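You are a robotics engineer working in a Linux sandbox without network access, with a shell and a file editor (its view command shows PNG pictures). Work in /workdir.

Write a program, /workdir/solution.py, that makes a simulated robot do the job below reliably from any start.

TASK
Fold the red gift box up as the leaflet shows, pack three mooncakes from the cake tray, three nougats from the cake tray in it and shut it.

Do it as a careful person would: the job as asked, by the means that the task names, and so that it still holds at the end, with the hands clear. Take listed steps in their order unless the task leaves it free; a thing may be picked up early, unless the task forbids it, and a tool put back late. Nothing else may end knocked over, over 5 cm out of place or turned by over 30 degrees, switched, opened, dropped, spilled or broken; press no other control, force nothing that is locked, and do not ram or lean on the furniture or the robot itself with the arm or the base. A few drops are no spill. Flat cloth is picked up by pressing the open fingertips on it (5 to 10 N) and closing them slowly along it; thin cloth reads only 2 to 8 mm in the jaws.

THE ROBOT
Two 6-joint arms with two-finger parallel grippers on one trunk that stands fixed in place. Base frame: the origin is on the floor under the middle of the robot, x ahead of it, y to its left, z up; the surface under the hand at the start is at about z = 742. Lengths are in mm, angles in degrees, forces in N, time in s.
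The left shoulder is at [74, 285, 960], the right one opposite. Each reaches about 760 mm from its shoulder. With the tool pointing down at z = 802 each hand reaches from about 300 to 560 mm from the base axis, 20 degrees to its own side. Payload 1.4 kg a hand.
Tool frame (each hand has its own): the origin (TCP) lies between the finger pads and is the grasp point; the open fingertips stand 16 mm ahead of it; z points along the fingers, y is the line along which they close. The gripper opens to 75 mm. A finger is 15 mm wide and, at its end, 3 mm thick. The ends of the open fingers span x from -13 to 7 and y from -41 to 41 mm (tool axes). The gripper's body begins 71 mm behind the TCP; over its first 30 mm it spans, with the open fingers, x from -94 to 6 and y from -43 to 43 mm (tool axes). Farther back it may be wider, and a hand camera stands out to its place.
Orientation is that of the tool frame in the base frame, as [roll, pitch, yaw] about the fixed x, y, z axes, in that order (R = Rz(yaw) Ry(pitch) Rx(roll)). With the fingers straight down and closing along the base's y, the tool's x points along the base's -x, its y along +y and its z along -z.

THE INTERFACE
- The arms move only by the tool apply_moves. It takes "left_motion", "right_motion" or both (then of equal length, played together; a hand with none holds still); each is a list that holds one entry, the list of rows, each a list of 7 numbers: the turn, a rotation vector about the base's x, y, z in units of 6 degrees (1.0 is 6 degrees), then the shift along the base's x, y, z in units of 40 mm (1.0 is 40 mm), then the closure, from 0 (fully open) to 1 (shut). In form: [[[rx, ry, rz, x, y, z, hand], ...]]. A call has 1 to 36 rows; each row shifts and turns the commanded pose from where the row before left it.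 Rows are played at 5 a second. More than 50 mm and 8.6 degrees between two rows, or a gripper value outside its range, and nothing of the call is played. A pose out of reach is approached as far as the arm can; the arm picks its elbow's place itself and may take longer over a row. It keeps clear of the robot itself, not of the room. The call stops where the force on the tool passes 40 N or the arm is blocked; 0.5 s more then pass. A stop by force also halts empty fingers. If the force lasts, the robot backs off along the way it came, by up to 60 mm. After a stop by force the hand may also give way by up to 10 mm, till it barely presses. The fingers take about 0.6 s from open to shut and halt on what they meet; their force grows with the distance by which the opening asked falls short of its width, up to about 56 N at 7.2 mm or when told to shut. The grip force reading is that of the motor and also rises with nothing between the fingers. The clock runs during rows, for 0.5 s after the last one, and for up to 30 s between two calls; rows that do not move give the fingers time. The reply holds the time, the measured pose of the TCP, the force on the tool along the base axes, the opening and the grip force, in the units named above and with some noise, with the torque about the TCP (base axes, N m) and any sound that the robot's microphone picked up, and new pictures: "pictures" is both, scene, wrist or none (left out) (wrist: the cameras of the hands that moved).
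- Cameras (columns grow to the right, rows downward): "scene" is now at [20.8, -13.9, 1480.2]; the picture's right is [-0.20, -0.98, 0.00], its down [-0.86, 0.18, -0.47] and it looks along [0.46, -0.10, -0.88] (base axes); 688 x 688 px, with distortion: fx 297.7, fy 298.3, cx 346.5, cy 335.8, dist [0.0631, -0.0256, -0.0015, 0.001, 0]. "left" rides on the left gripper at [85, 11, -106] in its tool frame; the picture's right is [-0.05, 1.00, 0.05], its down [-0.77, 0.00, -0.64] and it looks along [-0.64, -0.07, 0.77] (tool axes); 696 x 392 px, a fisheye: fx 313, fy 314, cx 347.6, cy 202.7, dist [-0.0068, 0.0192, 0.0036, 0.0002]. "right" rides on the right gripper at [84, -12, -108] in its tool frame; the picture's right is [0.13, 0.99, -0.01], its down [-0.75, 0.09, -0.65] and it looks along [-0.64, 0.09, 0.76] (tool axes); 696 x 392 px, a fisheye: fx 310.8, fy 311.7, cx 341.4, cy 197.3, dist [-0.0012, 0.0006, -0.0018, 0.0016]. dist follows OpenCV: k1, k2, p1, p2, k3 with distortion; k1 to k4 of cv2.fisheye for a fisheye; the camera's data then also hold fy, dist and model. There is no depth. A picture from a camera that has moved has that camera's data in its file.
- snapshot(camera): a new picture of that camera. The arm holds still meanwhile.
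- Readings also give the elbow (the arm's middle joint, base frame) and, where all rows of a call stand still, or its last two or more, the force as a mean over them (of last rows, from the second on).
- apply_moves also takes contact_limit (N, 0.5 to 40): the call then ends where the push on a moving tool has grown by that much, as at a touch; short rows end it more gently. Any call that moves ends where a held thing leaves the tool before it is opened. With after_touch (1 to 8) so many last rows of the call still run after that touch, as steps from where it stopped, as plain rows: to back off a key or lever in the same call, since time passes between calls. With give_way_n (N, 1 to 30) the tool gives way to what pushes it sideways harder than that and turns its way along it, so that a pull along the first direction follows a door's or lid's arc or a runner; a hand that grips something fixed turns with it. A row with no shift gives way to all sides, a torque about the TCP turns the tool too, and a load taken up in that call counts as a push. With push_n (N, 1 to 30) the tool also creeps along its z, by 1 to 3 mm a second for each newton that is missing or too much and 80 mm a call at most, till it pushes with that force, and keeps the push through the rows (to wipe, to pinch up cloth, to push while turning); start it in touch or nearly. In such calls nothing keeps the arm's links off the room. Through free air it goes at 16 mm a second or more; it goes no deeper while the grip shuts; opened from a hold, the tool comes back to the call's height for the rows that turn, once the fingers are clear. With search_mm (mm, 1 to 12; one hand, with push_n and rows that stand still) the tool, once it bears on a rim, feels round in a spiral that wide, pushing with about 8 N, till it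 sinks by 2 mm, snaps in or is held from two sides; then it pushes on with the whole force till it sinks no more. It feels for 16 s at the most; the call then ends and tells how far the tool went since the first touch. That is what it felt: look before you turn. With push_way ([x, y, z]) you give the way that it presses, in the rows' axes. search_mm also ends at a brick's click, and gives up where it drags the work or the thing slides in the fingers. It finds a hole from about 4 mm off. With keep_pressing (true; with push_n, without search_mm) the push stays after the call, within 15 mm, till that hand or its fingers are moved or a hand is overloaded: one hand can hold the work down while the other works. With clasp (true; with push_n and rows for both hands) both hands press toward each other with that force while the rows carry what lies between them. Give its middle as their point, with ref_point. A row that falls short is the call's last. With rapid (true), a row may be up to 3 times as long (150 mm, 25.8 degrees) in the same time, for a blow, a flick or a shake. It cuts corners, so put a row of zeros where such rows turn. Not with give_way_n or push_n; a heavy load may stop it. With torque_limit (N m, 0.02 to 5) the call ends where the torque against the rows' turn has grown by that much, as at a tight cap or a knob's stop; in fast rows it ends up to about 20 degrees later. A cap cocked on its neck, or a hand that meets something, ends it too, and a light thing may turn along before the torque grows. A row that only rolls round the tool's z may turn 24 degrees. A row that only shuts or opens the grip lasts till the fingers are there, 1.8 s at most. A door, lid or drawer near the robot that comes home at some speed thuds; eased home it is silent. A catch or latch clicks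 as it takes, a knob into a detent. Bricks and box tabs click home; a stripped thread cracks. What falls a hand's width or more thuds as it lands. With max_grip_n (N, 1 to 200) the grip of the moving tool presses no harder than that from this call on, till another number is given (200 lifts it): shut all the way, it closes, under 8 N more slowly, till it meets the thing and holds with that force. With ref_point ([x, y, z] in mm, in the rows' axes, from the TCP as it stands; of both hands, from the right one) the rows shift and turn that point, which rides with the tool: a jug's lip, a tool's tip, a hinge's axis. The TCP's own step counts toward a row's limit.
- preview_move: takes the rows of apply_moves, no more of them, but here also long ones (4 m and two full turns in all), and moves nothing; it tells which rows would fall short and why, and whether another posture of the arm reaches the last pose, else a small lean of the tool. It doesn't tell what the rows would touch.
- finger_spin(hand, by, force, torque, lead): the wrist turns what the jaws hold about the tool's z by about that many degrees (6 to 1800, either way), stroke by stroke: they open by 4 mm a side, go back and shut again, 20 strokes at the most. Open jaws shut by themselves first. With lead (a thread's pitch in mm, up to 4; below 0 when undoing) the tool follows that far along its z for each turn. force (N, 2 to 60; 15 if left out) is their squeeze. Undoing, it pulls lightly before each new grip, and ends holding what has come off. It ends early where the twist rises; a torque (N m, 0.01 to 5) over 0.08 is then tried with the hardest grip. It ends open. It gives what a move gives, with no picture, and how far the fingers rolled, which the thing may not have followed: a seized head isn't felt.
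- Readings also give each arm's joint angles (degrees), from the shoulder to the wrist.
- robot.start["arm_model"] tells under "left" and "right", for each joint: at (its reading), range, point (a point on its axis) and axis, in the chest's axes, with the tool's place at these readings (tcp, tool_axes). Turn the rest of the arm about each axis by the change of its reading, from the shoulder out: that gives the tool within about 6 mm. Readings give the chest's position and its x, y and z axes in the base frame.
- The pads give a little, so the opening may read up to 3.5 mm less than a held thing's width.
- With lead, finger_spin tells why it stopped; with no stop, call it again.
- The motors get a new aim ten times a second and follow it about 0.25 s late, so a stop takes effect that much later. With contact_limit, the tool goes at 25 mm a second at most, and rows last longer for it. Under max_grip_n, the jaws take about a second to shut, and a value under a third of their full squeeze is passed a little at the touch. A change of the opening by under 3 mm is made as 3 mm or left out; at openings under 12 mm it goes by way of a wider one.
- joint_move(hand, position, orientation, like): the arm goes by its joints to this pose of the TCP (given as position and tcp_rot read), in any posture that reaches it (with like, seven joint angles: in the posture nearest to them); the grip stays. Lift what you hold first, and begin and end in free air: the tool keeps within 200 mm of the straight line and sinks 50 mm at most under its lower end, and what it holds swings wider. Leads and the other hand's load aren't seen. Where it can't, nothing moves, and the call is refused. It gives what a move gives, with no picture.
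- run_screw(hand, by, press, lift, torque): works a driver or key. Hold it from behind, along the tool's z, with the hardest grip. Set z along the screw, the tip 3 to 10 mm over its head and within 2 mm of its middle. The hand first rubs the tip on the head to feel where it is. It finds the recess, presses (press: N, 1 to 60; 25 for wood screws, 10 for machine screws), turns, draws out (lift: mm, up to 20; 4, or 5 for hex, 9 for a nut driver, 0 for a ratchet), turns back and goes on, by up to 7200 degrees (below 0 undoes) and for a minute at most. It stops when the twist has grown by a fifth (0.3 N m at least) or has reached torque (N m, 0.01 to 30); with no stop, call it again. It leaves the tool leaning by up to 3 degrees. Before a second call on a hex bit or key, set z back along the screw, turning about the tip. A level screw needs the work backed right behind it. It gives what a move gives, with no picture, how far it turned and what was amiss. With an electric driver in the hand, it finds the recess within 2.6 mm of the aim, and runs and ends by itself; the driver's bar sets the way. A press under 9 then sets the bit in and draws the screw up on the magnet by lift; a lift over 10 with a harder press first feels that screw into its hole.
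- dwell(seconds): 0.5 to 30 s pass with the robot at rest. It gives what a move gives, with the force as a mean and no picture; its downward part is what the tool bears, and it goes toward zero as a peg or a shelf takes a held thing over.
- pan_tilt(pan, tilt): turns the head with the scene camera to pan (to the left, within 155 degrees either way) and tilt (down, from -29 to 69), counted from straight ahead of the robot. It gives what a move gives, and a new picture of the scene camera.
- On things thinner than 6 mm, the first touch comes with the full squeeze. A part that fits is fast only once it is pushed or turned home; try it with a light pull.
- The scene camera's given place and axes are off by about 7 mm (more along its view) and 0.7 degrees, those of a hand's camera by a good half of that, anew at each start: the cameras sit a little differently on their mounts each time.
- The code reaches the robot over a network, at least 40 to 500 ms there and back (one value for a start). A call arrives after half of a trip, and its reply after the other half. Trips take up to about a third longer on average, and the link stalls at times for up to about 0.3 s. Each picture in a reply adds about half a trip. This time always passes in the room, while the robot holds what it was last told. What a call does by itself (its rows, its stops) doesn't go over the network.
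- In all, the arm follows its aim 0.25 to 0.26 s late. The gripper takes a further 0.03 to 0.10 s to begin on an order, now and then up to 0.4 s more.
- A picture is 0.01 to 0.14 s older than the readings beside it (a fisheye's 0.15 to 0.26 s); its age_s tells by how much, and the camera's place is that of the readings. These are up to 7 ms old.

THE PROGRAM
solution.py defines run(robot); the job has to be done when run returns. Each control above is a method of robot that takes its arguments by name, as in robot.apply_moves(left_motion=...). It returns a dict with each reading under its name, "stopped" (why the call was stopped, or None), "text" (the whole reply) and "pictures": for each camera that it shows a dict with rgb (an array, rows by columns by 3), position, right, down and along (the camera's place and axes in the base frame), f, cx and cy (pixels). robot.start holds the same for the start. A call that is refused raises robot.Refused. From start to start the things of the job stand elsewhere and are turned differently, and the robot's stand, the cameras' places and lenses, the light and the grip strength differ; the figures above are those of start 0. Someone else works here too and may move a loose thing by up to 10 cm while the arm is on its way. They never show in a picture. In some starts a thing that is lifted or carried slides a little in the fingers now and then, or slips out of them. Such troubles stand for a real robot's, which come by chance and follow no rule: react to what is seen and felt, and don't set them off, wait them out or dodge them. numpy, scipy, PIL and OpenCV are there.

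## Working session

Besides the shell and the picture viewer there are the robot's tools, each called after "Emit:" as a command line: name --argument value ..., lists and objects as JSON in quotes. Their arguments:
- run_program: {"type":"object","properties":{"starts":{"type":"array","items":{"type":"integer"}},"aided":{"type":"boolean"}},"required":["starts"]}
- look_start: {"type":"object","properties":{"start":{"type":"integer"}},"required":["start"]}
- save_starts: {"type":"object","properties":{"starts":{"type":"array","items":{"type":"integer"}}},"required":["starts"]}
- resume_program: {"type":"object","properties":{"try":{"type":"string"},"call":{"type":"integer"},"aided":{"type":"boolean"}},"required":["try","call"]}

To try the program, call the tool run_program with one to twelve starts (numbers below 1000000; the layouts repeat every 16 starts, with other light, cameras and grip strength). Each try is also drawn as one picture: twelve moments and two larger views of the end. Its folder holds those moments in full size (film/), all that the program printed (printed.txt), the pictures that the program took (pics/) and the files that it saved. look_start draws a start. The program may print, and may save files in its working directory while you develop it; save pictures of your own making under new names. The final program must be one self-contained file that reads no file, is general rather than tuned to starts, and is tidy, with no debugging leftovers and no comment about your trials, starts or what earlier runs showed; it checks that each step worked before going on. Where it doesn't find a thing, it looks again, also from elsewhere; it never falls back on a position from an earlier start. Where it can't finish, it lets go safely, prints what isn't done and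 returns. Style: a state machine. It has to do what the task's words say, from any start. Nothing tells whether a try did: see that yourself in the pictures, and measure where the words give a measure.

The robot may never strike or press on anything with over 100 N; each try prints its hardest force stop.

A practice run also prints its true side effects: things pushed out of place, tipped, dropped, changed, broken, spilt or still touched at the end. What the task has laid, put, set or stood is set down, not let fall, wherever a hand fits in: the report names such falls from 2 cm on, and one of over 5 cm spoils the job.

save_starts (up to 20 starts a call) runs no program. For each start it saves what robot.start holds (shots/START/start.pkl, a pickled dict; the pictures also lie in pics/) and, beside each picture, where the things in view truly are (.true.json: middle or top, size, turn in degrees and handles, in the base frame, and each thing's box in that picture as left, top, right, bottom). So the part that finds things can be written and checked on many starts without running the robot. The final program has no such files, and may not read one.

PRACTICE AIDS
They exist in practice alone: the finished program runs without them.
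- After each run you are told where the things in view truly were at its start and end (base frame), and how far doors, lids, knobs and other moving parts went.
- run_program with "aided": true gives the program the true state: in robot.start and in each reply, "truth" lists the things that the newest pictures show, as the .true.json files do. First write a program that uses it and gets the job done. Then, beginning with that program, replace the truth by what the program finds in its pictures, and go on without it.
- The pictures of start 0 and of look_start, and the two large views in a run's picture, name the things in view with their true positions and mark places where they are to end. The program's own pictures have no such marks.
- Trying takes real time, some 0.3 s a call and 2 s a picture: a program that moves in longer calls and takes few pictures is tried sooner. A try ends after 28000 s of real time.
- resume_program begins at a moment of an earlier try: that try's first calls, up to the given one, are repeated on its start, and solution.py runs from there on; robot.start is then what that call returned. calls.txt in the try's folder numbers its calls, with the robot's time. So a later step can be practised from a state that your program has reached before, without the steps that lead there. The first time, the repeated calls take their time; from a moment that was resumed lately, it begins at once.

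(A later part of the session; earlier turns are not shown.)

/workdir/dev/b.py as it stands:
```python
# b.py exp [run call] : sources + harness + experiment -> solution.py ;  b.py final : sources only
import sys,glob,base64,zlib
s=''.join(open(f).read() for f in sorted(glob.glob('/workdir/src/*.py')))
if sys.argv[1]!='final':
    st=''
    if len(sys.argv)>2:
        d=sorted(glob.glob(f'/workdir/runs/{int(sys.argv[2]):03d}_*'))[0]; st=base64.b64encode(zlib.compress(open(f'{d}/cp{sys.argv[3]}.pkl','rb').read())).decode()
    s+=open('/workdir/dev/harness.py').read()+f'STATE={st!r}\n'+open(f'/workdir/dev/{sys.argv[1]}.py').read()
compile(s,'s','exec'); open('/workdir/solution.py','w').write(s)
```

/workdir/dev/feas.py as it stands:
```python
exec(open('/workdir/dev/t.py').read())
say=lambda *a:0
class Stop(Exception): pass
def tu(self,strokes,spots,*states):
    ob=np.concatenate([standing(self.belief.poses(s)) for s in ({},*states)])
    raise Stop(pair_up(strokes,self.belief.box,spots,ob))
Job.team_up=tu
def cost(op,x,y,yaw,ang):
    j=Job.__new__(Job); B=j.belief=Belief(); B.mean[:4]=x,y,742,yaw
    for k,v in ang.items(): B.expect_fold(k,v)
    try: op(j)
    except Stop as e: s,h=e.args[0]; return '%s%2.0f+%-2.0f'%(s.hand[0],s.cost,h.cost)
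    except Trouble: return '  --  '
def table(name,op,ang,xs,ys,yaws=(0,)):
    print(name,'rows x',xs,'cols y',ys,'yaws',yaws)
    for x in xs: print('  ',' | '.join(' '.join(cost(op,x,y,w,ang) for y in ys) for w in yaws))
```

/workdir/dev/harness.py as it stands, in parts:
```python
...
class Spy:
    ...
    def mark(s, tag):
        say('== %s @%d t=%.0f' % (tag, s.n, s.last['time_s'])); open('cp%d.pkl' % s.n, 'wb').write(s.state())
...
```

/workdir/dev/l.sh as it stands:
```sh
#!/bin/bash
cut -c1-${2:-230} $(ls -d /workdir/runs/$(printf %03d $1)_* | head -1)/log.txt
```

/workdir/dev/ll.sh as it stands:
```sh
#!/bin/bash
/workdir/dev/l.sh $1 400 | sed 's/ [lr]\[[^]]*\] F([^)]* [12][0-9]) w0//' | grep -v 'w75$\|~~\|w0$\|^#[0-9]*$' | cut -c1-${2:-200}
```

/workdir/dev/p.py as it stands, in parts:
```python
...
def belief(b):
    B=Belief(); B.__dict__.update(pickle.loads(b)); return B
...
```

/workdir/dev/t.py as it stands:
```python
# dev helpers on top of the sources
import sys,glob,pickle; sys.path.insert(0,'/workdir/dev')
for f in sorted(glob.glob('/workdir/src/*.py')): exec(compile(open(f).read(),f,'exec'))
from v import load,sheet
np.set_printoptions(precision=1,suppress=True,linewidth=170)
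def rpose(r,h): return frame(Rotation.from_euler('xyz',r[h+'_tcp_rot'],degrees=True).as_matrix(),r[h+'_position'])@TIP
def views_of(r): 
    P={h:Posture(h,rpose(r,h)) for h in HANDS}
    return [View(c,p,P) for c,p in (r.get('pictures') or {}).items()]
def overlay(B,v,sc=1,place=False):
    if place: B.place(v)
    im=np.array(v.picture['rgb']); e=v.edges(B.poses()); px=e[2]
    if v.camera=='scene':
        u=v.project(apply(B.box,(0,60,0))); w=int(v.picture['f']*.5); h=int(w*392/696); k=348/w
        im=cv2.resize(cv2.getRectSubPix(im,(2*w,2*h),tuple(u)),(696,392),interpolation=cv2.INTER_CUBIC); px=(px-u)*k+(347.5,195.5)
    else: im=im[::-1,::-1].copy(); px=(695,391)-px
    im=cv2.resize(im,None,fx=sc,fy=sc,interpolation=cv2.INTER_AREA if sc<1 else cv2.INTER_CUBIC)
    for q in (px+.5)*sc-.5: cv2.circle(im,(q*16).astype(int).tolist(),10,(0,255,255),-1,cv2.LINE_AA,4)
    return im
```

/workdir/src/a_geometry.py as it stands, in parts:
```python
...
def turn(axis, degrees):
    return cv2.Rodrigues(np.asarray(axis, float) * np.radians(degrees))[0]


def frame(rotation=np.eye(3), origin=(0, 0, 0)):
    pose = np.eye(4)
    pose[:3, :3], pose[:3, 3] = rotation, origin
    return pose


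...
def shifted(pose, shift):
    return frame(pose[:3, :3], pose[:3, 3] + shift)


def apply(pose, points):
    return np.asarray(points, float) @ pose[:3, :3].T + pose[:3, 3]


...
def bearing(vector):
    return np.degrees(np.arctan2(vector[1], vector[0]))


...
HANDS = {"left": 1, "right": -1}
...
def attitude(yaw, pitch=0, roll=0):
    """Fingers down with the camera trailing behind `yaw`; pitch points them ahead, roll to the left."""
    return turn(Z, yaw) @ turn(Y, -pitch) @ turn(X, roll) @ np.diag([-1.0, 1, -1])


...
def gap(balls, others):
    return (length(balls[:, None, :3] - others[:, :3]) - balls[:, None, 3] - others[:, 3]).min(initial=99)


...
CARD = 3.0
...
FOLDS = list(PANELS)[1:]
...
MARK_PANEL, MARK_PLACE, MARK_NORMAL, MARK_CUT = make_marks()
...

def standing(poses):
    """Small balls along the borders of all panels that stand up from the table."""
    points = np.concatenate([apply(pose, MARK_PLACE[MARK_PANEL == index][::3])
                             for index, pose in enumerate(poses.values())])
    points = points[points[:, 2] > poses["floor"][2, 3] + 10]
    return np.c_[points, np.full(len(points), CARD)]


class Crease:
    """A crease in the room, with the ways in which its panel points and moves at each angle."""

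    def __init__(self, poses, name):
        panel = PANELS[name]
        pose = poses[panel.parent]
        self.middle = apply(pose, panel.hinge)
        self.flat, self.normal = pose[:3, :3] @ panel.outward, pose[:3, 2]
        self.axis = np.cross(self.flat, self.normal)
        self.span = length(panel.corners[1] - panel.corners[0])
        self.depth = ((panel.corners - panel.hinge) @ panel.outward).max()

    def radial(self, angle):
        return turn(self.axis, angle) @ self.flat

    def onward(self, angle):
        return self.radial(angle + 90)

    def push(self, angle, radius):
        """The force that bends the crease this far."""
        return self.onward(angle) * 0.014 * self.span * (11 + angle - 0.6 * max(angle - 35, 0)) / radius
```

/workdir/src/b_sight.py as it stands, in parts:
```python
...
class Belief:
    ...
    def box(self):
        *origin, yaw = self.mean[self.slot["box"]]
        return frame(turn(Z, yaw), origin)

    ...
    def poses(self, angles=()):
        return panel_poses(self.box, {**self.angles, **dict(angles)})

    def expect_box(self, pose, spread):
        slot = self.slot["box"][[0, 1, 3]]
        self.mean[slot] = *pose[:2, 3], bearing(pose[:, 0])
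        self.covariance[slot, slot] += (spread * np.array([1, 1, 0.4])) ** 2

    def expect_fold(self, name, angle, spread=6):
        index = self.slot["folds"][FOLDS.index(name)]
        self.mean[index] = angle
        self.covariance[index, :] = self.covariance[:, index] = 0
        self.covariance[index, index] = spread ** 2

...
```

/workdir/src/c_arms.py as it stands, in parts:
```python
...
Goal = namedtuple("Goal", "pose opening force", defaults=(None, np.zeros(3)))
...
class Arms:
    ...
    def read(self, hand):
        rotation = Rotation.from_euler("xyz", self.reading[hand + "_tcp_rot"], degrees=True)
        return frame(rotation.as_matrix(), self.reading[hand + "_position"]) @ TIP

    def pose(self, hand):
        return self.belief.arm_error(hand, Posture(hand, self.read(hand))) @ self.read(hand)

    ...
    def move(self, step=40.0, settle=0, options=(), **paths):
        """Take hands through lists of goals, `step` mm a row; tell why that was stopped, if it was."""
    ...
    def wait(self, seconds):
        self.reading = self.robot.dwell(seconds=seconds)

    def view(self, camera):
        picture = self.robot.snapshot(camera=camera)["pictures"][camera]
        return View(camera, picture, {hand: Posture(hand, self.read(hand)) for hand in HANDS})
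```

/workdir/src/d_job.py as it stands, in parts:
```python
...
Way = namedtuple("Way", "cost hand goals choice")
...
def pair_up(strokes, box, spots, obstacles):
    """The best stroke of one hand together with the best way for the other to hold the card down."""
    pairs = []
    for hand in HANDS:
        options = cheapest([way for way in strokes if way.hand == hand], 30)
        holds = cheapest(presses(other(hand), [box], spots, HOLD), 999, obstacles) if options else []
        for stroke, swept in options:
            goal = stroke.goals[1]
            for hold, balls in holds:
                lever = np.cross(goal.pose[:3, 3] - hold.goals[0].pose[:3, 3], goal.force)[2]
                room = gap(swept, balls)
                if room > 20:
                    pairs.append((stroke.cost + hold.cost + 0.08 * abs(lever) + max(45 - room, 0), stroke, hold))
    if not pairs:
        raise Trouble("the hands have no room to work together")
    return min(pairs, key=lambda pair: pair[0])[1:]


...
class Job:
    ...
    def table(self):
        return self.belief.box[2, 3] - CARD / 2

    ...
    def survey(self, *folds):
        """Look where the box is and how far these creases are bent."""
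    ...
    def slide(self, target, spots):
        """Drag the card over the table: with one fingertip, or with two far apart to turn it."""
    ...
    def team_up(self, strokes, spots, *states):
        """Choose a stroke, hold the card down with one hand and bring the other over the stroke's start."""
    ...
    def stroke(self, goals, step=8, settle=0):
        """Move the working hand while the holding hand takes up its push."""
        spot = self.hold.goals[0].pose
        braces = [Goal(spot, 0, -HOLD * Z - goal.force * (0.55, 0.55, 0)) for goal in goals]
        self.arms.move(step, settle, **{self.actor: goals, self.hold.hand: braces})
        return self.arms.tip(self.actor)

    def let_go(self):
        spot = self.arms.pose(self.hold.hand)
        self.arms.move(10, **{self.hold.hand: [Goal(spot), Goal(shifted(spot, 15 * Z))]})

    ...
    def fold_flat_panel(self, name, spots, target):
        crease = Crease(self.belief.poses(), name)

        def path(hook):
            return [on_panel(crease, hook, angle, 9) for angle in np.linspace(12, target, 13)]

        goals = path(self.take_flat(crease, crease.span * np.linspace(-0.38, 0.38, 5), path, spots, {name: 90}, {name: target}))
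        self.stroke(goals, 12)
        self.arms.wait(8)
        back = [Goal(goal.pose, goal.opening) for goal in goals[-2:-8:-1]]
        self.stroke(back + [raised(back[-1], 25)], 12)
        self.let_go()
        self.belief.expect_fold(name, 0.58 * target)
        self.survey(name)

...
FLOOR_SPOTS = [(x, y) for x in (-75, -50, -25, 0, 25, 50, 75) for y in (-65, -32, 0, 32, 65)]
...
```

```bash
cd /workdir && cat > dev/e4.py <<'E'
SP=[(x,y) for x in (-75,-40,0,40,75) for y in (152,190,230)]
def main(j):
    A=j.arms
    for n in ('front wall','wall top','inner wall','left side','right side','left front ear','right front ear'): j.belief.expect_fold(n,89.5,1)
    p=A.pose('left'); A.move(left=[Goal(shifted(p,20*Z))])
    j.survey()
    j.slide(frame(turn(Z,2),(402,28,j.belief.box[2,3])),FLOOR_SPOTS+SP)
    SPY.mark('slid')
    for n in ('right lid wing','left lid wing','lid flap'):
        j.fold_flat_panel(n,SP,168); SPY.mark(n)
E
python dev/b.py e4 71 291 && python dev/fake.py | tail -12
```

```text
== slid @306 t=0
   plan left [28, -1, 6, -10, 72] 24 hold (-75, 190) (45, 24, 0) 11
   scan right lid wing 97.44
== right lid wing @324 t=0
   plan left [28, 1, 6, -10, 72] 17 hold (0, 152) (-45, 24, 0) 13
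   scan left lid wing 97.44
== left lid wing @342 t=0
   plan left [0, 1, 6, -10, 72] 14 hold (0, 152) (-95, 24, 0) 12
   scan lid flap 97.44
== lid flap @360 t=0
== end @360 t=0
```

Emit:
resume_program --try "071_start0" --call 291 --aided true

```text
start 0: the program ran to its end; ended at 619 s after 28 calls; force stops 0; side effects: gift lid is still touched; picture: runs/072_start0/film.png
truly, at the start (base frame, mm): red gift box middle [425.0, 126.0, 744.0], turned -20.0 degrees; mooncake middle [471.0, -344.0, 756.0], turned 10.0 degrees; red gift box inside top [425.0, 128.0, 745.0], turned -20.0 degrees; mooncake middle [358.0, -272.0, 756.0], turned 133.0 degrees; mooncake middle [450.0, -170.0, 756.0], turned 145.0 degrees; nougat middle [388.0, -363.0, 756.0], turned 123.0 degrees; nougat middle [361.0, -186.0, 756.0], turned -17.0 degrees; nougat middle [459.0, -262.0, 756.0], turned 31.0 degrees; red gift box left front ear middle [265.0, 66.0, 744.0], turned to -0.0 degrees (shut 90.0, open 0.0); cake tray middle [414.0, -260.0, 749.0], turned -167.0 degrees; red gift box wall top middle [375.0, -8.0, 744.0], turned to -0.0 degrees (shut 90.0, open 0.0); red gift box inner wall middle [364.0, -35.0, 744.0], turned to -0.0 degrees (shut 90.0, open 0.0); red gift box front wall middle [385.0, 20.0, 744.0], turned to -0.0 degrees (shut 90.0, open 0.0); red gift box left side middle [305.0, 171.0, 744.0], turned to 0.0 degrees (shut 90.0, open 0.0); red gift box right front ear middle [505.0, -24.0, 744.0], turned to 0.0 degrees (shut 90.0, open 0.0); red gift box left back ear middle [344.0, 276.0, 744.0], turned to 0.0 degrees (shut 90.0, open 0.0)
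truly, at the end (base frame, mm): red gift box middle [414.0, 49.0, 744.0], turned 7.0 degrees; mooncake middle [471.0, -344.0, 756.0], turned 10.0 degrees; red gift box inside top [414.0, 51.0, 745.0], turned 7.0 degrees; mooncake middle [358.0, -272.0, 756.0], turned 133.0 degrees; mooncake middle [450.0, -170.0, 756.0], turned 145.0 degrees; nougat middle [388.0, -363.0, 756.0], turned 123.0 degrees; nougat middle [361.0, -186.0, 756.0], turned -17.0 degrees; nougat middle [459.0, -262.0, 756.0], turned 31.0 degrees; red gift box left back ear middle [331.0, 125.0, 771.0], turned to 85.0 degrees (shut 90.0, open 0.0); red gift box back wall middle [400.0, 161.0, 744.0], turned to -0.0 degrees (shut 90.0, open 0.0); red gift box left lid wing middle [269.0, 257.0, 744.0], turned to 0.2 degrees (shut 90.0, open 0.0); red gift box lid middle [386.0, 268.0, 744.0], turned to 0.1 degrees (shut 90.0, open 0.0); red gift box right back ear middle [476.0, 138.0, 771.0], turned to 95.9 degrees (shut 90.0, open 0.0); red gift box right lid wing middle [502.0, 287.0, 744.0], turned to 0.0 degrees (shut 90.0, open 0.0); red gift box left side middle [313.0, 36.0, 770.0], turned to 89.0 degrees (shut 90.0, open 0.0); red gift box lid flap middle [373.0, 371.0, 744.0], turned to 0.1 degrees (shut 90.0, open 0.0)
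truly, parts that move: red gift box left front ear turns from 90 (shut) to 0 (open) degrees: -0 at the start, -0 to 94.8 on the way, 89.6 at the end; red gift box wall top turns from 90 (shut) to 0 (open) degrees: -0 at the start, -0 to 83.2 on the way, 83.2 at the end; red gift box inner wall turns from 90 (shut) to 0 (open) degrees: -0 at the start, -0 to 123.2 on the way, 96 at the end; red gift box front wall turns from 90 (shut) to 0 (open) degrees: -0 at the start, -0 to 91.5 on the way, 89.5 at the end; red gift box left side turns from 90 (shut) to 0 (open) degrees: 0 at the start, 0 to 89 on the way, 89 at the end; red gift box right front ear turns from 90 (shut) to 0 (open) degrees: 0 at the start, 0 to 89.6 on the way, 89.6 at the end; red gift box left back ear turns from 90 (shut) to 0 (open) degrees: 0 at the start, 0 to 85.3 on the way, 85 at the end; red gift box left lid wing turns from 90 (shut) to 0 (open) degrees: 0 at the start, 0 to 0.2 on the way, 0.2 at the end
```

```bash
cd /workdir && dev/ll.sh 72 | tail -60
```

```text
#293 l[-174.6 349.8 164.4] F(1 -0 -1) w75 r[-61.6 -274.5 165.9] F(-3 -2 -1) w75 rfe=90
   fit s1.00 l0.99 r1.00 [380.1  58.7 743.2 -10.4] fw=89 wt=89(83) iw=90(96) ls=89 lfe=90 lbe=83 rs=89 rfe=90 rbe=96
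   slide [('left', ((75, 230), Stance(spin=0, lean=0, toward=0))), ('right', ((-75, -65), Stance(spin=0, lean=0, toward=0)))]
#302 r[-34.8 -103.6 0.9] F(-3 8 12) w0 rgb=(397, 40, 744, 0, 0) lid=1 bw=-1
#303 r[-32.9 -105.6 0.9] F(-4 4 10) w0 rgb=(398, 38, 744, 1, 0)
#304 l[47.5 214.2 16.6] F(1 -0 -2) w0 r[-34.5 -103.9 18.7] F(4 4 -2) w0 lid=0
   fit s1.00 l0.99 r0.95 [394.3  28.4 743.2  -0.5] wt=89(83) iw=90(96)
== slid @308 t=594
   plan left [57, -1, 6, 0, 72] 26 hold (-75, 152) (45, 24, 0) 8
#309 l[110.4 165.6 15.7] F(-2 0 2) w72 r[-76.1 153.2 17.8] F(0 -0 2) w0 rs=89
#312 bw=0
#313 l[109.8 166.2 4.4] F(-7 2 3) w72
#314 l[110.2 166.2 4.2] F(4 -0 6) w72
#315 l[110.0 166.1 3.7] F(4 0 7) w72
#316 l[110.1 165.9 3.3] F(-3 1 7) w72
#317 l[110.1 165.6 3.0] F(-5 2 9) w72
#318 l[88.0 165.4 7.3] F(14 -0 -1) w73 rgb=(399, 39, 744, 1, 0)
#319 l[6.7 169.9 50.0] F(4 -1 -1) w72 rgb=(414, 49, 744, 7, 0)
<run_path>.Trouble: the fingertip slipped off the card's edge
run:1035 main:1052 fold_flat_panel:920 take_flat:910 prise:899
== end @319 t=619
```

```bash
cd /workdir && python - <<'E'
s=open('src/a_geometry.py').read()
s=s.replace("""        self.depth = ((panel.corners - panel.hinge) @ panel.outward).max()
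""","""        depths = (panel.corners - panel.hinge) @ panel.outward
        self.depth = depths.max()
        rim = (apply(pose, panel.corners[depths > self.depth - 1]) - self.middle) @ self.axis
        self.places = np.linspace(rim.min() + 18, rim.max() - 18, 5)  # along the cut edge opposite
""")
open('src/a_geometry.py','w').write(s)
s=open('src/d_job.py').read()
s=s.replace("crease.span * np.linspace(-0.38, 0.38, 5)","crease.places")
open('src/d_job.py','w').write(s)
E
cat > dev/e4.py <<'E'
SP=[(x,y) for x in (-75,-40,0,40,75) for y in (152,190,230)]
def main(j):
    for n in ('right lid wing','left lid wing','lid flap'):
        j.fold_flat_panel(n,SP,168); SPY.mark(n)
E
python dev/b.py e4 72 308 && python dev/fake.py | tail -12
```

```text
cpu 3.589909791946411
   plan left [-5, -1, 6, 0, 72] 20 hold (-75, 230) (-95, 24, 0) 13
   scan right lid wing 97.44
== right lid wing @326 t=0
   plan left [16, 1, 6, -10, 72] 16 hold (0, 152) (-45, 24, 0) 13
   scan left lid wing 97.44
== left lid wing @344 t=0
   plan left [0, 1, 6, 0, 72] 6 hold (0, 152) (-95, 24, 0) 12
   scan lid flap 97.44
== lid flap @362 t=0
== end @362 t=0
```

Emit:
resume_program --try "072_start0" --call 308 --aided true

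```text
start 0: the program ran to its end; ended at 673 s after 32 calls; force stops 0; side effects: gift lid is still touched; gift left dust is still touched; picture: runs/073_start0/film.png
truly, at the start (base frame, mm): red gift box middle [425.0, 126.0, 744.0], turned -20.0 degrees; mooncake middle [471.0, -344.0, 756.0], turned 10.0 degrees; red gift box inside top [425.0, 128.0, 745.0], turned -20.0 degrees; mooncake middle [358.0, -272.0, 756.0], turned 133.0 degrees; mooncake middle [450.0, -170.0, 756.0], turned 145.0 degrees; nougat middle [388.0, -363.0, 756.0], turned 123.0 degrees; nougat middle [361.0, -186.0, 756.0], turned -17.0 degrees; nougat middle [459.0, -262.0, 756.0], turned 31.0 degrees; red gift box left front ear middle [265.0, 66.0, 744.0], turned to -0.0 degrees (shut 90.0, open 0.0); cake tray middle [414.0, -260.0, 749.0], turned -167.0 degrees; red gift box wall top middle [375.0, -8.0, 744.0], turned to -0.0 degrees (shut 90.0, open 0.0); red gift box inner wall middle [364.0, -35.0, 744.0], turned to -0.0 degrees (shut 90.0, open 0.0); red gift box front wall middle [385.0, 20.0, 744.0], turned to -0.0 degrees (shut 90.0, open 0.0); red gift box left side middle [305.0, 171.0, 744.0], turned to 0.0 degrees (shut 90.0, open 0.0); red gift box right front ear middle [505.0, -24.0, 744.0], turned to 0.0 degrees (shut 90.0, open 0.0); red gift box left back ear middle [344.0, 276.0, 744.0], turned to 0.0 degrees (shut 90.0, open 0.0)
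truly, at the end (base frame, mm): red gift box middle [367.0, 18.0, 744.0], turned -13.0 degrees; mooncake middle [471.0, -344.0, 756.0], turned 10.0 degrees; red gift box inside top [367.0, 19.0, 745.0], turned -13.0 degrees; mooncake middle [358.0, -272.0, 756.0], turned 133.0 degrees; mooncake middle [450.0, -170.0, 756.0], turned 145.0 degrees; nougat middle [388.0, -363.0, 756.0], turned 123.0 degrees; nougat middle [361.0, -186.0, 756.0], turned -17.0 degrees; nougat middle [459.0, -262.0, 756.0], turned 31.0 degrees; red gift box back wall middle [392.0, 128.0, 744.0], turned to -0.0 degrees (shut 90.0, open 0.0); red gift box left lid wing middle [307.0, 262.0, 757.0], turned to 40.7 degrees (shut 90.0, open 0.0); red gift box lid middle [416.0, 234.0, 744.0], turned to 0.0 degrees (shut 90.0, open 0.0); red gift box left back ear middle [315.0, 117.0, 771.0], turned to 85.0 degrees (shut 90.0, open 0.0); red gift box right back ear middle [456.0, 80.0, 771.0], turned to 96.0 degrees (shut 90.0, open 0.0); red gift box right lid wing middle [508.0, 216.0, 764.0], turned to 100.0 degrees (shut 90.0, open 0.0); red gift box lid flap middle [439.0, 334.0, 744.0], turned to 0.1 degrees (shut 90.0, open 0.0); red gift box left side middle [268.0, 40.0, 770.0], turned to 89.0 degrees (shut 90.0, open 0.0)
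truly, parts that move: red gift box left front ear turns from 90 (shut) to 0 (open) degrees: -0 at the start, -0 to 89.6 on the way, 89.6 at the end; red gift box wall top turns from 90 (shut) to 0 (open) degrees: -0 at the start, -0 to 83.2 on the way, 83.2 at the end; red gift box inner wall turns from 90 (shut) to 0 (open) degrees: -0 at the start, -0 to 96 on the way, 96 at the end; red gift box front wall turns from 90 (shut) to 0 (open) degrees: -0 at the start, -0 to 89.5 on the way, 89.5 at the end; red gift box left side turns from 90 (shut) to 0 (open) degrees: 0 at the start, 0 to 89 on the way, 89 at the end; red gift box right front ear turns from 90 (shut) to 0 (open) degrees: 0 at the start, 0 to 0 on the way, 0 at the end; red gift box left back ear turns from 90 (shut) to 0 (open) degrees: 0 at the start, 0 to 85.1 on the way, 85 at the end; red gift box back wall turns from 90 (shut) to 0 (open) degrees: 0 at the start, -0.6 to 0 on the way, -0 at the end
```

```bash
cd /workdir && dev/ll.sh 73 | tail -60
```

```text
   plan left [-5, -1, 6, 0, 72] 20 hold (-75, 230) (-95, 24, 0) 13
#309 l[108.7 228.4 15.4] F(-3 -0 1) w72 r[-73.3 230.5 18.2] F(0 0 2) w0 bw=-1 lbe=85 rbe=96
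#313 r[-75.1 229.2 2.1] F(3 4 7) w0 bw=0
#315 l[109.2 228.3 4.0] F(-6 -0 4) w72
#316 l[109.5 227.6 3.4] F(-7 1 6) w72
#317 l[109.6 227.7 3.4] F(2 1 8) w72
#318 l[109.5 227.7 3.1] F(-4 1 9) w72
#319 l[101.3 226.3 4.7] F(11 0 -1) w73 rlw=1
#320 l[86.0 226.4 33.7] F(15 1 5) w73 rlw=43
#321 l[114.7 226.3 20.7] F(-7 -0 1) w72 rlw=18
#322 l[113.4 226.4 3.9] F(3 1 5) w72
#323 l[52.8 227.0 7.7] F(2 0 4) w25 rlw=168
#325 l[82.0 227.3 56.1] F(3 -1 -3) w34 rlw=100
#326 r[-76.3 222.5 4.7] F(1 2 -1) w0 rgb=(398, 37, 744, 1, 0)
   scan right lid wing 104.0
   fit s1.00 l0.99 r0.97 [394.3  27.9 743.3  -0.3] fw=89 wt=89(83) iw=90(96) ls=89 lfe=90 lbe=83 rs=89 rfe=90 rbe=96 rlw=100
== right lid wing @330 t=649
   plan left [17, 1, 6, -10, 72] 16 hold (0, 152) (-45, 24, 0) 13
#335 l[-110.0 237.5 5.0] F(0 0 1) w73
#336 l[-111.7 239.7 1.5] F(2 0 -1) w73
#337 l[-111.7 239.9 0.5] F(1 -0 2) w73
#338 l[-111.7 239.8 -0.2] F(-3 1 7) w72
#339 l[-93.3 242.3 4.4] F(-5 4 -3) w73 rgb=(390, 31, 744, -3, 0) llw=4
#340 l[-62.2 245.5 34.0] F(-11 2 -2) w73 rgb=(367, 18, 744, -13, 0) llw=40
<run_path>.Trouble: the fingertip slipped off the card's edge
run:1038 main:1049 fold_flat_panel:923 take_flat:913 prise:902
== end @340 t=672
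```

```bash
cd /workdir
python - <<'E'
s=open('src/d_job.py').read()
s=s.replace("""                room = gap(swept, balls)
                if room > 20:""","""                room = gap(swept, balls) if abs(lever) < 560 else 0
                if room > 20:""")
open('src/d_job.py','w').write(s)
E
cat > tmp/q.py <<'E'
exec(open('/workdir/dev/feas.py').read())
ang={n:90 for n in FOLDS if 'side' in n or 'ear' in n or n in('front wall','wall top','inner wall','right lid wing')}
SP=[(x,y) for x in (-70,-35,0,35,70) for y in (155,190,215,240)]
for n in ('left lid wing',):
    table(n,lambda j:j.fold_flat_panel(n,SP,165),ang,(400,440,480),(-30,30,80),(-10,5,20))
E
time python tmp/q.py; ls -la --time-style=full-iso runs/073_start0 runs/071_start0| awk '{print $7,$9}'
```

```text
left lid wing rows x (400, 440, 480) cols y (-30, 30, 80) yaws (-10, 5, 20)
     --     --     --   |   --     --     --   |   --     --     --  
     --     --     --   |   --     --     --   |   --     --     --  
     --     --     --   |   --     --     --   |   --     --     --  
 
 
16:55:30.318288118 .
17:13:16.515006166 ..
00:00:00.000000000 calls.txt
16:53:38.462563259 cp248.pkl
16:54:27.050285805 cp272.pkl
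16:55:00.316026341 cp289.pkl
16:55:04.357875600 cp291.pkl
16:55:30.298288117 film
00:00:00.000000000 film.png
16:55:04.354287169 log.txt
16:55:04.386287170 out2.pkl
16:55:04.325365702 pics
16:53:15.233420334 printed.txt
16:53:14.892073884 solution.py
 
 
 
17:15:45.540429683 .
17:13:16.515006166 ..
00:00:00.000000000 calls.txt
17:14:53.122346146 cp330.pkl
17:15:16.208428611 cp340.pkl
17:15:45.528429683 film
00:00:00.000000000 film.png
17:15:16.204428611 log.txt
17:15:16.231569618 out2.pkl
17:14:52.928451377 pics
17:13:16.806939141 printed.txt
17:13:16.520828098 solution.py
real	0m19.701s
user	0m19.075s
sys	0m0.716s
```

```bash
cd /workdir && python - <<'E'
s=open('src/d_job.py').read()
s=s.replace("""                room = gap(swept, balls) if abs(lever) < 560 else 0
""","""                room = gap(swept, balls)
""")
open('src/d_job.py','w').write(s)
E
cat > dev/e4.py <<'E'
SP=[(x,y) for x in (-75,-40,0,40,75) for y in (152,190,230)]
def main(j):
    A=j.arms
    A.move(10,**{h:[Goal(A.pose(h)),Goal(shifted(A.pose(h),(-30*(h=='left'),0,5))),Goal(shifted(A.pose(h),(-30*(h=='left'),0,40)))] for h in HANDS})
    j.belief.expect_box(frame(turn(Z,-14),(364,8,0)),5); j.belief.expect_fold('left lid wing',18)
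    j.survey()
    j.slide(frame(turn(Z,4),(415,30,j.belief.box[2,3])),FLOOR_SPOTS+SP)
    p=j.prise; j.prise=lambda *a:0
    j.fold_flat_panel('left lid wing',SP,168); del j.prise; SPY.mark('wings')
    j.fold_flat_panel('lid flap',SP,172)
E
python dev/b.py e4 73 340 && python dev/fake.py | tail -12
```

```text
cpu 250.79498648643494
   slide [('left', ((75, 230), Stance(spin=0, lean=0, toward=0))), ('right', ((-75, -65), Stance(spin=0, lean=0, toward=0)))]
   plan left [16, 1, 6, -10, 72] 16 hold (0, 152) (-45, 24, 0) 15
   scan left lid wing 97.44
== wings @368 t=0
   plan left [0, 1, 6, 0, 72] 6 hold (0, 152) (95, 24, 0) 13
   scan lid flap 99.75999999999999
== end @386 t=0
```

Emit:
resume_program --try "073_start0" --call 340 --aided true

```text
start 0: the program ran to its end; ended at 824 s after 52 calls; force stops 0; side effects: none; picture: runs/074_start0/film.png
truly, at the start (base frame, mm): red gift box middle [425.0, 126.0, 744.0], turned -20.0 degrees; mooncake middle [471.0, -344.0, 756.0], turned 10.0 degrees; red gift box inside top [425.0, 128.0, 745.0], turned -20.0 degrees; mooncake middle [358.0, -272.0, 756.0], turned 133.0 degrees; mooncake middle [450.0, -170.0, 756.0], turned 145.0 degrees; nougat middle [388.0, -363.0, 756.0], turned 123.0 degrees; nougat middle [361.0, -186.0, 756.0], turned -17.0 degrees; nougat middle [459.0, -262.0, 756.0], turned 31.0 degrees; red gift box left front ear middle [265.0, 66.0, 744.0], turned to -0.0 degrees (shut 90.0, open 0.0); cake tray middle [414.0, -260.0, 749.0], turned -167.0 degrees; red gift box wall top middle [375.0, -8.0, 744.0], turned to -0.0 degrees (shut 90.0, open 0.0); red gift box inner wall middle [364.0, -35.0, 744.0], turned to -0.0 degrees (shut 90.0, open 0.0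); red gift box front wall middle [385.0, 20.0, 744.0], turned to -0.0 degrees (shut 90.0, open 0.0); red gift box left side middle [305.0, 171.0, 744.0], turned to 0.0 degrees (shut 90.0, open 0.0); red gift box right front ear middle [505.0, -24.0, 744.0], turned to 0.0 degrees (shut 90.0, open 0.0); red gift box left back ear middle [344.0, 276.0, 744.0], turned to 0.0 degrees (shut 90.0, open 0.0)
truly, at the end (base frame, mm): red gift box middle [414.0, 27.0, 744.0], turned -10.0 degrees; mooncake middle [471.0, -344.0, 756.0], turned 10.0 degrees; red gift box inside top [415.0, 28.0, 745.0], turned -10.0 degrees; mooncake middle [358.0, -272.0, 756.0], turned 133.0 degrees; mooncake middle [450.0, -170.0, 756.0], turned 145.0 degrees; nougat middle [388.0, -363.0, 756.0], turned 123.0 degrees; nougat middle [361.0, -186.0, 756.0], turned -17.0 degrees; nougat middle [459.0, -262.0, 756.0], turned 31.0 degrees; red gift box wall top middle [400.0, -56.0, 797.0], turned to 83.1 degrees (shut 90.0, open 0.0); cake tray middle [414.0, -260.0, 749.0], turned -167.0 degrees; red gift box front wall middle [399.0, -59.0, 770.0], turned to 89.5 degrees (shut 90.0, open 0.0); red gift box inner wall middle [400.0, -52.0, 772.0], turned to 96.1 degrees (shut 90.0, open 0.0); red gift box left lid wing middle [361.0, 264.0, 764.0], turned to 100.7 degrees (shut 90.0, open 0.0); red gift box lid flap middle [466.0, 320.0, 765.0], turned to 102.8 degrees (shut 90.0, open 0.0); red gift box left side middle [314.0, 44.0, 770.0], turned to 88.9 degrees (shut 90.0, open 0.0); red gift box lid middle [452.0, 245.0, 744.0], turned to 0.0 degrees (shut 90.0, open 0.0)
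truly, parts that move: red gift box left front ear turns from 90 (shut) to 0 (open) degrees: -0 at the start, -0 to -0 on the way, -0 at the end; red gift box wall top turns from 90 (shut) to 0 (open) degrees: -0 at the start, -0 to 83.2 on the way, 83.1 at the end; red gift box inner wall turns from 90 (shut) to 0 (open) degrees: -0 at the start, -0 to 96.1 on the way, 96.1 at the end; red gift box front wall turns from 90 (shut) to 0 (open) degrees: -0 at the start, -0 to 89.5 on the way, 89.5 at the end; red gift box left side turns from 90 (shut) to 0 (open) degrees: 0 at the start, 0 to 89 on the way, 88.9 at the end; red gift box right front ear turns from 90 (shut) to 0 (open) degrees: 0 at the start, 0 to 0 on the way, 0 at the end; red gift box left back ear turns from 90 (shut) to 0 (open) degrees: 0 at the start, 0 to 85 on the way, 84.9 at the end; red gift box lid flap turns from 90 (shut) to 0 (open) degrees: 0.1 at the start, 0.1 to 172 on the way, 102.8 at the end
```

```bash
cd /workdir && dev/ll.sh 74 | tail -32
```

```text
   fit s0.99 l0.99 r1.00 [361.1   9.1 743.3 -14.1] fw=89 wt=89(83) iw=90(96) ls=89 lfe=90 lbe=83 llw=17 rs=89 rfe=90 rbe=96 rlw=99
   slide [('left', ((75, 230), Stance(spin=0, lean=0, toward=0))), ('right', ((-75, -65), Stance(spin=0, lean=0, toward=0)))]
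#346 l[66.1 229.4 21.8] F(-3 -0 5) w0 r[-75.5 -65.0 16.4] F(-1 -1 1) w0 rgb=(373, 19, 744, -16, 0) rlw=137
#347 l[75.9 227.8 2.3] F(-2 -1 4) w0 r[-72.8 -59.0 3.4] F(-0 -1 2) w0 rgb=(384, 16, 744, -18, 0) rlw=162
#348 l[76.0 227.5 1.7] F(2 -0 9) w0 r[-71.6 -59.3 1.9] F(-1 -1 8) w0 rlw=161
#349 r[-0.7 -46.0 1.2] F(-7 -1 7) w0 rgb=(419, 31, 744, -9, 0) rlw=100
#350 r[0.2 -44.5 1.3] F(-1 6 11) w0 rgb=(419, 33, 744, -9, 0) lid=1 bw=-2
#351 l[67.0 268.5 13.2] F(0 -0 -1) w0 r[-0.7 -44.4 19.2] F(2 1 -1) w0 bw=-1
   fit s1.00 l0.99 r0.95 [415.4  22.5 743.3  -9.5] wt=89(83) iw=90(96)
   plan left [17, 1, 6, -10, 72] 16 hold (0, 152) (-45, 24, 0) 39
#361 l[-114.6 236.7 4.8] F(2 1 6) w72
#362 l[-50.1 239.1 9.1] F(2 -2 3) w25 rgb=(415, 30, 744, -10, 0) bw=0 llw=168 lid=0
#363 llw=169
#364 l[-82.9 239.3 61.4] F(0 -0 -1) w33 llw=101
   scan left lid wing 100.0
   fit s0.99 l1.00 r0.93 [411.7  19.6 743.3 -11.4] wt=89(83) iw=90(96) llw=100
== wings @369 t=771
   plan left [0, 1, 6, 0, 72] 6 hold (0, 152) (95, 24, 0) 19
#377 l[-0.2 318.2 7.5] F(-1 0 0) w74
#378 l[1.5 317.7 3.9] F(-3 -1 0) w74
#379 l[1.7 317.5 3.0] F(-1 1 4) w74
#380 l[1.6 317.5 2.7] F(1 0 5) w74
#381 l[1.1 305.6 6.8] F(7 11 -4) w73 lf=2
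#382 l[-0.8 291.8 35.6] F(4 13 4) w73 rgb=(415, 28, 744, -10, 0) lf=43
#383 l[-1.8 320.6 21.8] F(-4 0 0) w72 lf=18
#384 l[-0.2 320.4 3.2] F(-3 -1 3) w72
#385 l[0.4 254.7 5.9] F(-3 1 7) w25 lf=172
#387 l[-2.5 287.6 59.7] F(1 0 -1) w32 lf=103
#388 r[-5.6 142.3 5.0] F(-1 -2 -3) w0 rgb=(414, 27, 744, -10, 0)
   scan lid flap 108.0
   fit s0.99 l0.99 r0.98 [411.   16.5 743.3 -11.1] wt=89(83) iw=90(96) lf=103
== end @392 t=823
```

```bash
cd /workdir
cat > dev/e4.py <<'E'
def on_lid(crease, rotation, wall, lid, overlap, room=0, pull=0):
    angle = wall + lid
    end = crease.middle + 53.3 * crease.radial(wall) + 163 * crease.radial(angle)
    slope = max(angle, 50)
    point = end - overlap * crease.radial(slope) - (6 + room) * crease.onward(slope)
    return Goal(frame(rotation, point), 0, (room == 0) * crease.onward(angle) + pull * crease.radial(angle))
def on_flap(crease, rotation, wall, lid, room=0):
    angle = wall + lid
    point = crease.middle + 53.3 * crease.radial(wall) + (167 + room) * crease.radial(angle) + 6 * crease.onward(angle)
    return Goal(frame(rotation, point), 0, (room == 0) * (0.5 * crease.onward(angle) - 3.5 * crease.radial(angle)))
def main(j):
    A=j.arms; crease=Crease(j.belief.poses(),'back wall'); ways=[]
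    S=[(8,6),(20,12),(35,20),(50,26),(65,28),(80,28),(92,28)]
    for hand,spin in product(HANDS,(0,-30,30)):
        R=turn(crease.axis,-40)@attitude(bearing(crease.flat)+spin)
        ways.append(Way(abs(spin)*.3,hand,[on_flap(crease,R,0,0,8)]+[on_lid(crease,R,*s,30) for s in S[::2]],R))
    w=j.team_up(ways,FLOOR_SPOTS,{'back wall':90,'lid':30}); R=w.choice
    j.stroke([on_flap(crease,R,0,0,8),on_flap(crease,R,0,0)])
    for a in (5,12,20): j.stroke([on_flap(crease,R,a,a)],12)
    j.stroke([on_flap(crease,R,12,12),on_flap(crease,R,10,10,25)],15)
    A.view('left')
    j.stroke([on_lid(crease,R,4,3,20,10)],15)
    for s in S: j.stroke([on_lid(crease,R,*s,30)],15)
    A.wait(6); A.view('scene'); A.view('left')
    j.stroke([on_lid(crease,R,*s,30,10) for s in S[-2:1:-1]],20)
    j.stroke([on_lid(crease,R,35,20,-30,20)],20)
    j.let_go()
    j.belief.expect_fold('back wall',50); j.belief.expect_fold('lid',15)
    j.survey('back wall')
E
python dev/b.py e4 74 392 && python dev/fake.py | tail -12
```

```text
cpu 1.2347056865692139
Trouble: the hands have no room to work together
run:1038 main:1062 team_up:876 pair_up:747
== end @392 t=0
```

Emit:
resume_program --try "074_start0" --call 392 --aided true

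```text
start 0: the program ran to its end; ended at 824 s after 0 calls; force stops 0; side effects: none; picture: runs/075_start0/film.png
truly, at the start (base frame, mm): red gift box middle [425.0, 126.0, 744.0], turned -20.0 degrees; mooncake middle [471.0, -344.0, 756.0], turned 10.0 degrees; red gift box inside top [425.0, 128.0, 745.0], turned -20.0 degrees; mooncake middle [358.0, -272.0, 756.0], turned 133.0 degrees; mooncake middle [450.0, -170.0, 756.0], turned 145.0 degrees; nougat middle [388.0, -363.0, 756.0], turned 123.0 degrees; nougat middle [361.0, -186.0, 756.0], turned -17.0 degrees; nougat middle [459.0, -262.0, 756.0], turned 31.0 degrees; red gift box left front ear middle [265.0, 66.0, 744.0], turned to -0.0 degrees (shut 90.0, open 0.0); cake tray middle [414.0, -260.0, 749.0], turned -167.0 degrees; red gift box wall top middle [375.0, -8.0, 744.0], turned to -0.0 degrees (shut 90.0, open 0.0); red gift box inner wall middle [364.0, -35.0, 744.0], turned to -0.0 degrees (shut 90.0, open 0.0); red gift box front wall middle [385.0, 20.0, 744.0], turned to -0.0 degrees (shut 90.0, open 0.0); red gift box left side middle [305.0, 171.0, 744.0], turned to 0.0 degrees (shut 90.0, open 0.0); red gift box right front ear middle [505.0, -24.0, 744.0], turned to 0.0 degrees (shut 90.0, open 0.0); red gift box left back ear middle [344.0, 276.0, 744.0], turned to 0.0 degrees (shut 90.0, open 0.0)
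truly, at the end (base frame, mm): red gift box middle [414.0, 27.0, 744.0], turned -10.0 degrees; mooncake middle [471.0, -344.0, 756.0], turned 10.0 degrees; red gift box inside top [415.0, 28.0, 745.0], turned -10.0 degrees; mooncake middle [358.0, -272.0, 756.0], turned 133.0 degrees; mooncake middle [450.0, -170.0, 756.0], turned 145.0 degrees; nougat middle [388.0, -363.0, 756.0], turned 123.0 degrees; nougat middle [361.0, -186.0, 756.0], turned -17.0 degrees; nougat middle [459.0, -262.0, 756.0], turned 31.0 degrees; red gift box wall top middle [400.0, -56.0, 797.0], turned to 83.1 degrees (shut 90.0, open 0.0); cake tray middle [414.0, -260.0, 749.0], turned -167.0 degrees; red gift box front wall middle [399.0, -59.0, 770.0], turned to 89.5 degrees (shut 90.0, open 0.0); red gift box left lid wing middle [361.0, 264.0, 764.0], turned to 100.7 degrees (shut 90.0, open 0.0); red gift box lid flap middle [466.0, 320.0, 765.0], turned to 102.8 degrees (shut 90.0, open 0.0); red gift box left side middle [314.0, 44.0, 770.0], turned to 88.9 degrees (shut 90.0, open 0.0); red gift box lid middle [452.0, 245.0, 744.0], turned to 0.0 degrees (shut 90.0, open 0.0); red gift box right side middle [515.0, 9.0, 770.0], turned to 88.9 degrees (shut 90.0, open 0.0)
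truly, parts that move: red gift box left front ear turns from 90 (shut) to 0 (open) degrees: -0 at the start, -0 to -0 on the way, -0 at the end; red gift box wall top turns from 90 (shut) to 0 (open) degrees: -0 at the start, -0 to 83.1 on the way, 83.1 at the end; red gift box inner wall turns from 90 (shut) to 0 (open) degrees: -0 at the start, -0 to -0 on the way, -0 at the end; red gift box front wall turns from 90 (shut) to 0 (open) degrees: -0 at the start, -0 to 89.5 on the way, 89.5 at the end; red gift box left side turns from 90 (shut) to 0 (open) degrees: 0 at the start, 0 to 89 on the way, 88.9 at the end; red gift box right front ear turns from 90 (shut) to 0 (open) degrees: 0 at the start, 0 to 0 on the way, 0 at the end; red gift box left back ear turns from 90 (shut) to 0 (open) degrees: 0 at the start, 0 to 85 on the way, 84.9 at the end; red gift box back wall turns from 90 (shut) to 0 (open) degrees: -0 at the start, -1.6 to -0 on the way, -0 at the end
```

```bash
cd /workdir && dev/ll.sh 75 | tail -32
```

```text
<run_path>.Trouble: the hands have no room to work together
run:1038 main:1062 team_up:876 pair_up:747
== end @392 t=824
```

```bash
cd /workdir && sed -i 's/product(HANDS,(0,-30,30))/product(HANDS,(60,90,120,-90))/; s/Way(abs(spin)\*.3,/Way(abs(abs(spin)-90)*.3,/' dev/e4.py && sed -i 's/^    w=j.team_up/    for w in ways[:3]: say([round(Posture(w.hand,g.pose).margin) for g in w.goals],Posture(w.hand,w.goals[0].pose).angles,Posture(w.hand,w.goals[-1].pose).angles)\n    w=j.team_up/' dev/e4.py && python dev/b.py e4 74 392 && python dev/fake.py | tail -12
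```

```text
cpu 0.013865232467651367
[9, 5, -6, -25, -43] [-22.6  62.3  75.6  67.1  57.7 109. ] [ 19.4  22.  103.1  48.   50.5 160.8]
[-23, -27, -38, -59, -47] [-21.   57.1  82.3  64.7  57.  140.7] [  22.3   19.7  102.8   48.2   50.9 -165.5]
[-55, -60, -52, -31, -14] [-18.5  54.   84.4  64.2  56.  173.5] [  24.8   20.3   98.6   49.9   51.4 -132.3]
Trouble: the hands have no room to work together
run:1038 main:1063 team_up:876 pair_up:747
== end @392 t=0
```

```bash
cd /workdir && sed -i 's/product(HANDS,(60,90,120,-90))/product(HANDS,(-60,-90,-120))/' dev/e4.py && sed -i "s/^    w=j.team_up/    for st in ({'back wall':90,'lid':30},{'back wall':90,'lid':15},{'back wall':80,'lid':15}): say(st,[(o[0].choice[0],o[0].choice[1][:]) for o in cheapest(presses('right',[j.belief.box],FLOOR_SPOTS,20),5,standing(j.belief.poses(st)))])\n    w=j.team_up/" dev/e4.py && python dev/b.py e4 74 392 && python dev/fake.py | tail -12
```

```text
cpu 4.281620740890503
[3, 11, 8, 16, 29] [-17.5  81.7  34.8  85.4  55.6  -5.4] [17.9 39.4 76.  58.9 50.3 38.8]
[5, 12, 7, 14, 27] [-15.4  77.5  39.8  83.2  54.9 -33. ] [20.  40.3 71.1 61.2 50.6 11.6]
[10, 15, 9, 15, 27] [-13.8  70.1  51.4  78.   54.3 -61.2] [ 22.4  38.5  70.8  61.4  50.9 -15.4]
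{'back wall': 90, 'lid': 30} [((-50, 65), (45, 20, 60)), ((-25, 65), (45, 20, 60)), ((50, 32), (95, 0, 0)), ((0, 65), (45, 20, 60))]
{'back wall': 90, 'lid': 15} [((50, -32), (-45, 12, 0)), ((25, -32), (0, 20, 60)), ((25, -32), (45, 30, 80)), ((-25, 0), (-45, 30, 80)), ((-25, 32), (-95, 30, 80))]
{'back wall': 80, 'lid': 15} [((50, -32), (45, 20, 60)), ((0, -32), (45, 30, 80)), ((50, -32), (0, 24, 0)), ((50, 0), (-45, 24, 0)), ((25, -32), (0, 24, 0))]
Trouble: the hands have no room to work together
run:1038 main:1064 team_up:876 pair_up:747
== end @392 t=0
```

```bash
cd /workdir && python - <<'E'
s=open('src/a_geometry.py').read()
a=s.index("def standing(poses):"); b=s.index("class Crease")
s=s[:a]+'''def standing(poses):
    """Small balls all over those panels that stand up from the table."""
    points = []
    for index, pose in enumerate(poses.values()):
        rim = MARK_PLACE[MARK_PANEL == index]
        points += [apply(pose, rim.mean(0) + share * (rim[::step] - rim.mean(0))) for share, step in ((1, 3), (0.65, 9), (0.3, 20))]
    points = np.concatenate(points)
    points = points[points[:, 2] > poses["floor"][2, 3] + 10]
    return np.c_[points, np.full(len(points), CARD)]


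'''+s[b:]
open('src/a_geometry.py','w').write(s)
s=open('dev/e4.py').read()
s='\n'.join(l for l in s.split('\n') if not l.startswith(('    for st in','    for w in ways')))
s=s.replace("S=[(8,6),(20,12),(35,20),(50,26),(65,28),(80,28),(92,28)]","S=[(8,6),(20,12),(35,20),(50,24),(60,26),(70,26),(78,26)]").replace("{'back wall':90,'lid':30}","{'back wall':78,'lid':26}")
open('dev/e4.py','w').write(s)
E
python dev/b.py e4 74 392 && python dev/fake.py | tail -12
```

```text
cpu 1.8649981021881104
   plan left [] 23 hold (25, -32) (45, 30, 80) 14
UNREACH left [467.7 337.  822. ] [-14.9  65.4  43.8  91.6  55.7 -62.7]
UNREACH left [455.  262.2 893. ] [ -6.2  50.8  54.5  89.2  53.2 -52.3]
UNREACH left [456.8 272.7 904. ] [ -7.5  52.3  49.4  93.8  53.5 -53.9]
UNREACH left [458.5 283.1 914.9] [ -8.7  54.4  43.1  98.9  53.9 -55.4]
UNREACH left [458.7 283.1 924.6] [ -8.7  49.3  49.   94.6  53.9 -55.4]
UNREACH left [458.9 283.1 934.2] [ -8.7  44.7  53.9  90.7  53.9 -55.4]
   scan back wall 50.0
== end @420 t=0
```

```bash
cd /workdir && sed -i 's/@attitude(bearing(crease.flat)+spin)/@attitude(bearing(crease.flat)+spin,18)/' dev/e4.py && python dev/b.py e4 74 392 && python dev/fake.py | tail -12
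```

```text
cpu 1.907538652420044
   plan left [] 0 hold (25, -32) (45, 30, 80) 14
   scan back wall 50.0
== end @420 t=0
```

Emit:
resume_program --try "074_start0" --call 392 --aided true

```text
start 0: the program ran to its end; ended at 875 s after 30 calls; force stops 0; side effects: none; picture: runs/076_start0/film.png
truly, at the start (base frame, mm): red gift box middle [425.0, 126.0, 744.0], turned -20.0 degrees; mooncake middle [471.0, -344.0, 756.0], turned 10.0 degrees; red gift box inside top [425.0, 128.0, 745.0], turned -20.0 degrees; mooncake middle [358.0, -272.0, 756.0], turned 133.0 degrees; mooncake middle [450.0, -170.0, 756.0], turned 145.0 degrees; nougat middle [388.0, -363.0, 756.0], turned 123.0 degrees; nougat middle [361.0, -186.0, 756.0], turned -17.0 degrees; nougat middle [459.0, -262.0, 756.0], turned 31.0 degrees; red gift box left front ear middle [265.0, 66.0, 744.0], turned to -0.0 degrees (shut 90.0, open 0.0); cake tray middle [414.0, -260.0, 749.0], turned -167.0 degrees; red gift box wall top middle [375.0, -8.0, 744.0], turned to -0.0 degrees (shut 90.0, open 0.0); red gift box inner wall middle [364.0, -35.0, 744.0], turned to -0.0 degrees (shut 90.0, open 0.0); red gift box front wall middle [385.0, 20.0, 744.0], turned to -0.0 degrees (shut 90.0, open 0.0); red gift box left side middle [305.0, 171.0, 744.0], turned to 0.0 degrees (shut 90.0, open 0.0); red gift box right front ear middle [505.0, -24.0, 744.0], turned to 0.0 degrees (shut 90.0, open 0.0); red gift box left back ear middle [344.0, 276.0, 744.0], turned to 0.0 degrees (shut 90.0, open 0.0)
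truly, at the end (base frame, mm): red gift box middle [414.0, 17.0, 744.0], turned -10.0 degrees; mooncake middle [471.0, -344.0, 756.0], turned 10.0 degrees; red gift box inside top [415.0, 19.0, 745.0], turned -10.0 degrees; mooncake middle [358.0, -272.0, 756.0], turned 133.0 degrees; mooncake middle [450.0, -170.0, 756.0], turned 145.0 degrees; nougat middle [388.0, -363.0, 756.0], turned 123.0 degrees; nougat middle [361.0, -186.0, 756.0], turned -17.0 degrees; nougat middle [459.0, -262.0, 756.0], turned 31.0 degrees; red gift box wall top middle [399.0, -65.0, 797.0], turned to 83.1 degrees (shut 90.0, open 0.0); red gift box front wall middle [399.0, -68.0, 770.0], turned to 89.5 degrees (shut 90.0, open 0.0); red gift box inner wall middle [400.0, -61.0, 772.0], turned to 96.1 degrees (shut 90.0, open 0.0); cake tray middle [414.0, -260.0, 749.0], turned -167.0 degrees; red gift box left lid wing middle [354.0, 206.0, 844.0], turned to 100.6 degrees (shut 90.0, open 0.0); red gift box left side middle [314.0, 36.0, 770.0], turned to 88.9 degrees (shut 90.0, open 0.0); red gift box lid flap middle [455.0, 234.0, 900.0], turned to 102.9 degrees (shut 90.0, open 0.0); red gift box lid middle [449.0, 202.0, 828.0], turned to 24.9 degrees (shut 90.0, open 0.0)
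truly, parts that move: red gift box left front ear turns from 90 (shut) to 0 (open) degrees: -0 at the start, -0 to 89.6 on the way, 89.6 at the end; red gift box wall top turns from 90 (shut) to 0 (open) degrees: -0 at the start, -0 to 83.1 on the way, 83.1 at the end; red gift box inner wall turns from 90 (shut) to 0 (open) degrees: -0 at the start, -0 to 96.1 on the way, 96.1 at the end; red gift box front wall turns from 90 (shut) to 0 (open) degrees: -0 at the start, -0 to 89.5 on the way, 89.5 at the end; red gift box left side turns from 90 (shut) to 0 (open) degrees: 0 at the start, 0 to 88.9 on the way, 88.9 at the end; red gift box right front ear turns from 90 (shut) to 0 (open) degrees: 0 at the start, 0 to 89.6 on the way, 89.6 at the end; red gift box left back ear turns from 90 (shut) to 0 (open) degrees: 0 at the start, 0 to 0 on the way, 0 at the end; red gift box left lid wing turns from 90 (shut) to 0 (open) degrees: 100.7 at the start, 100.6 to 100.7 on the way, 100.6 at the end
```

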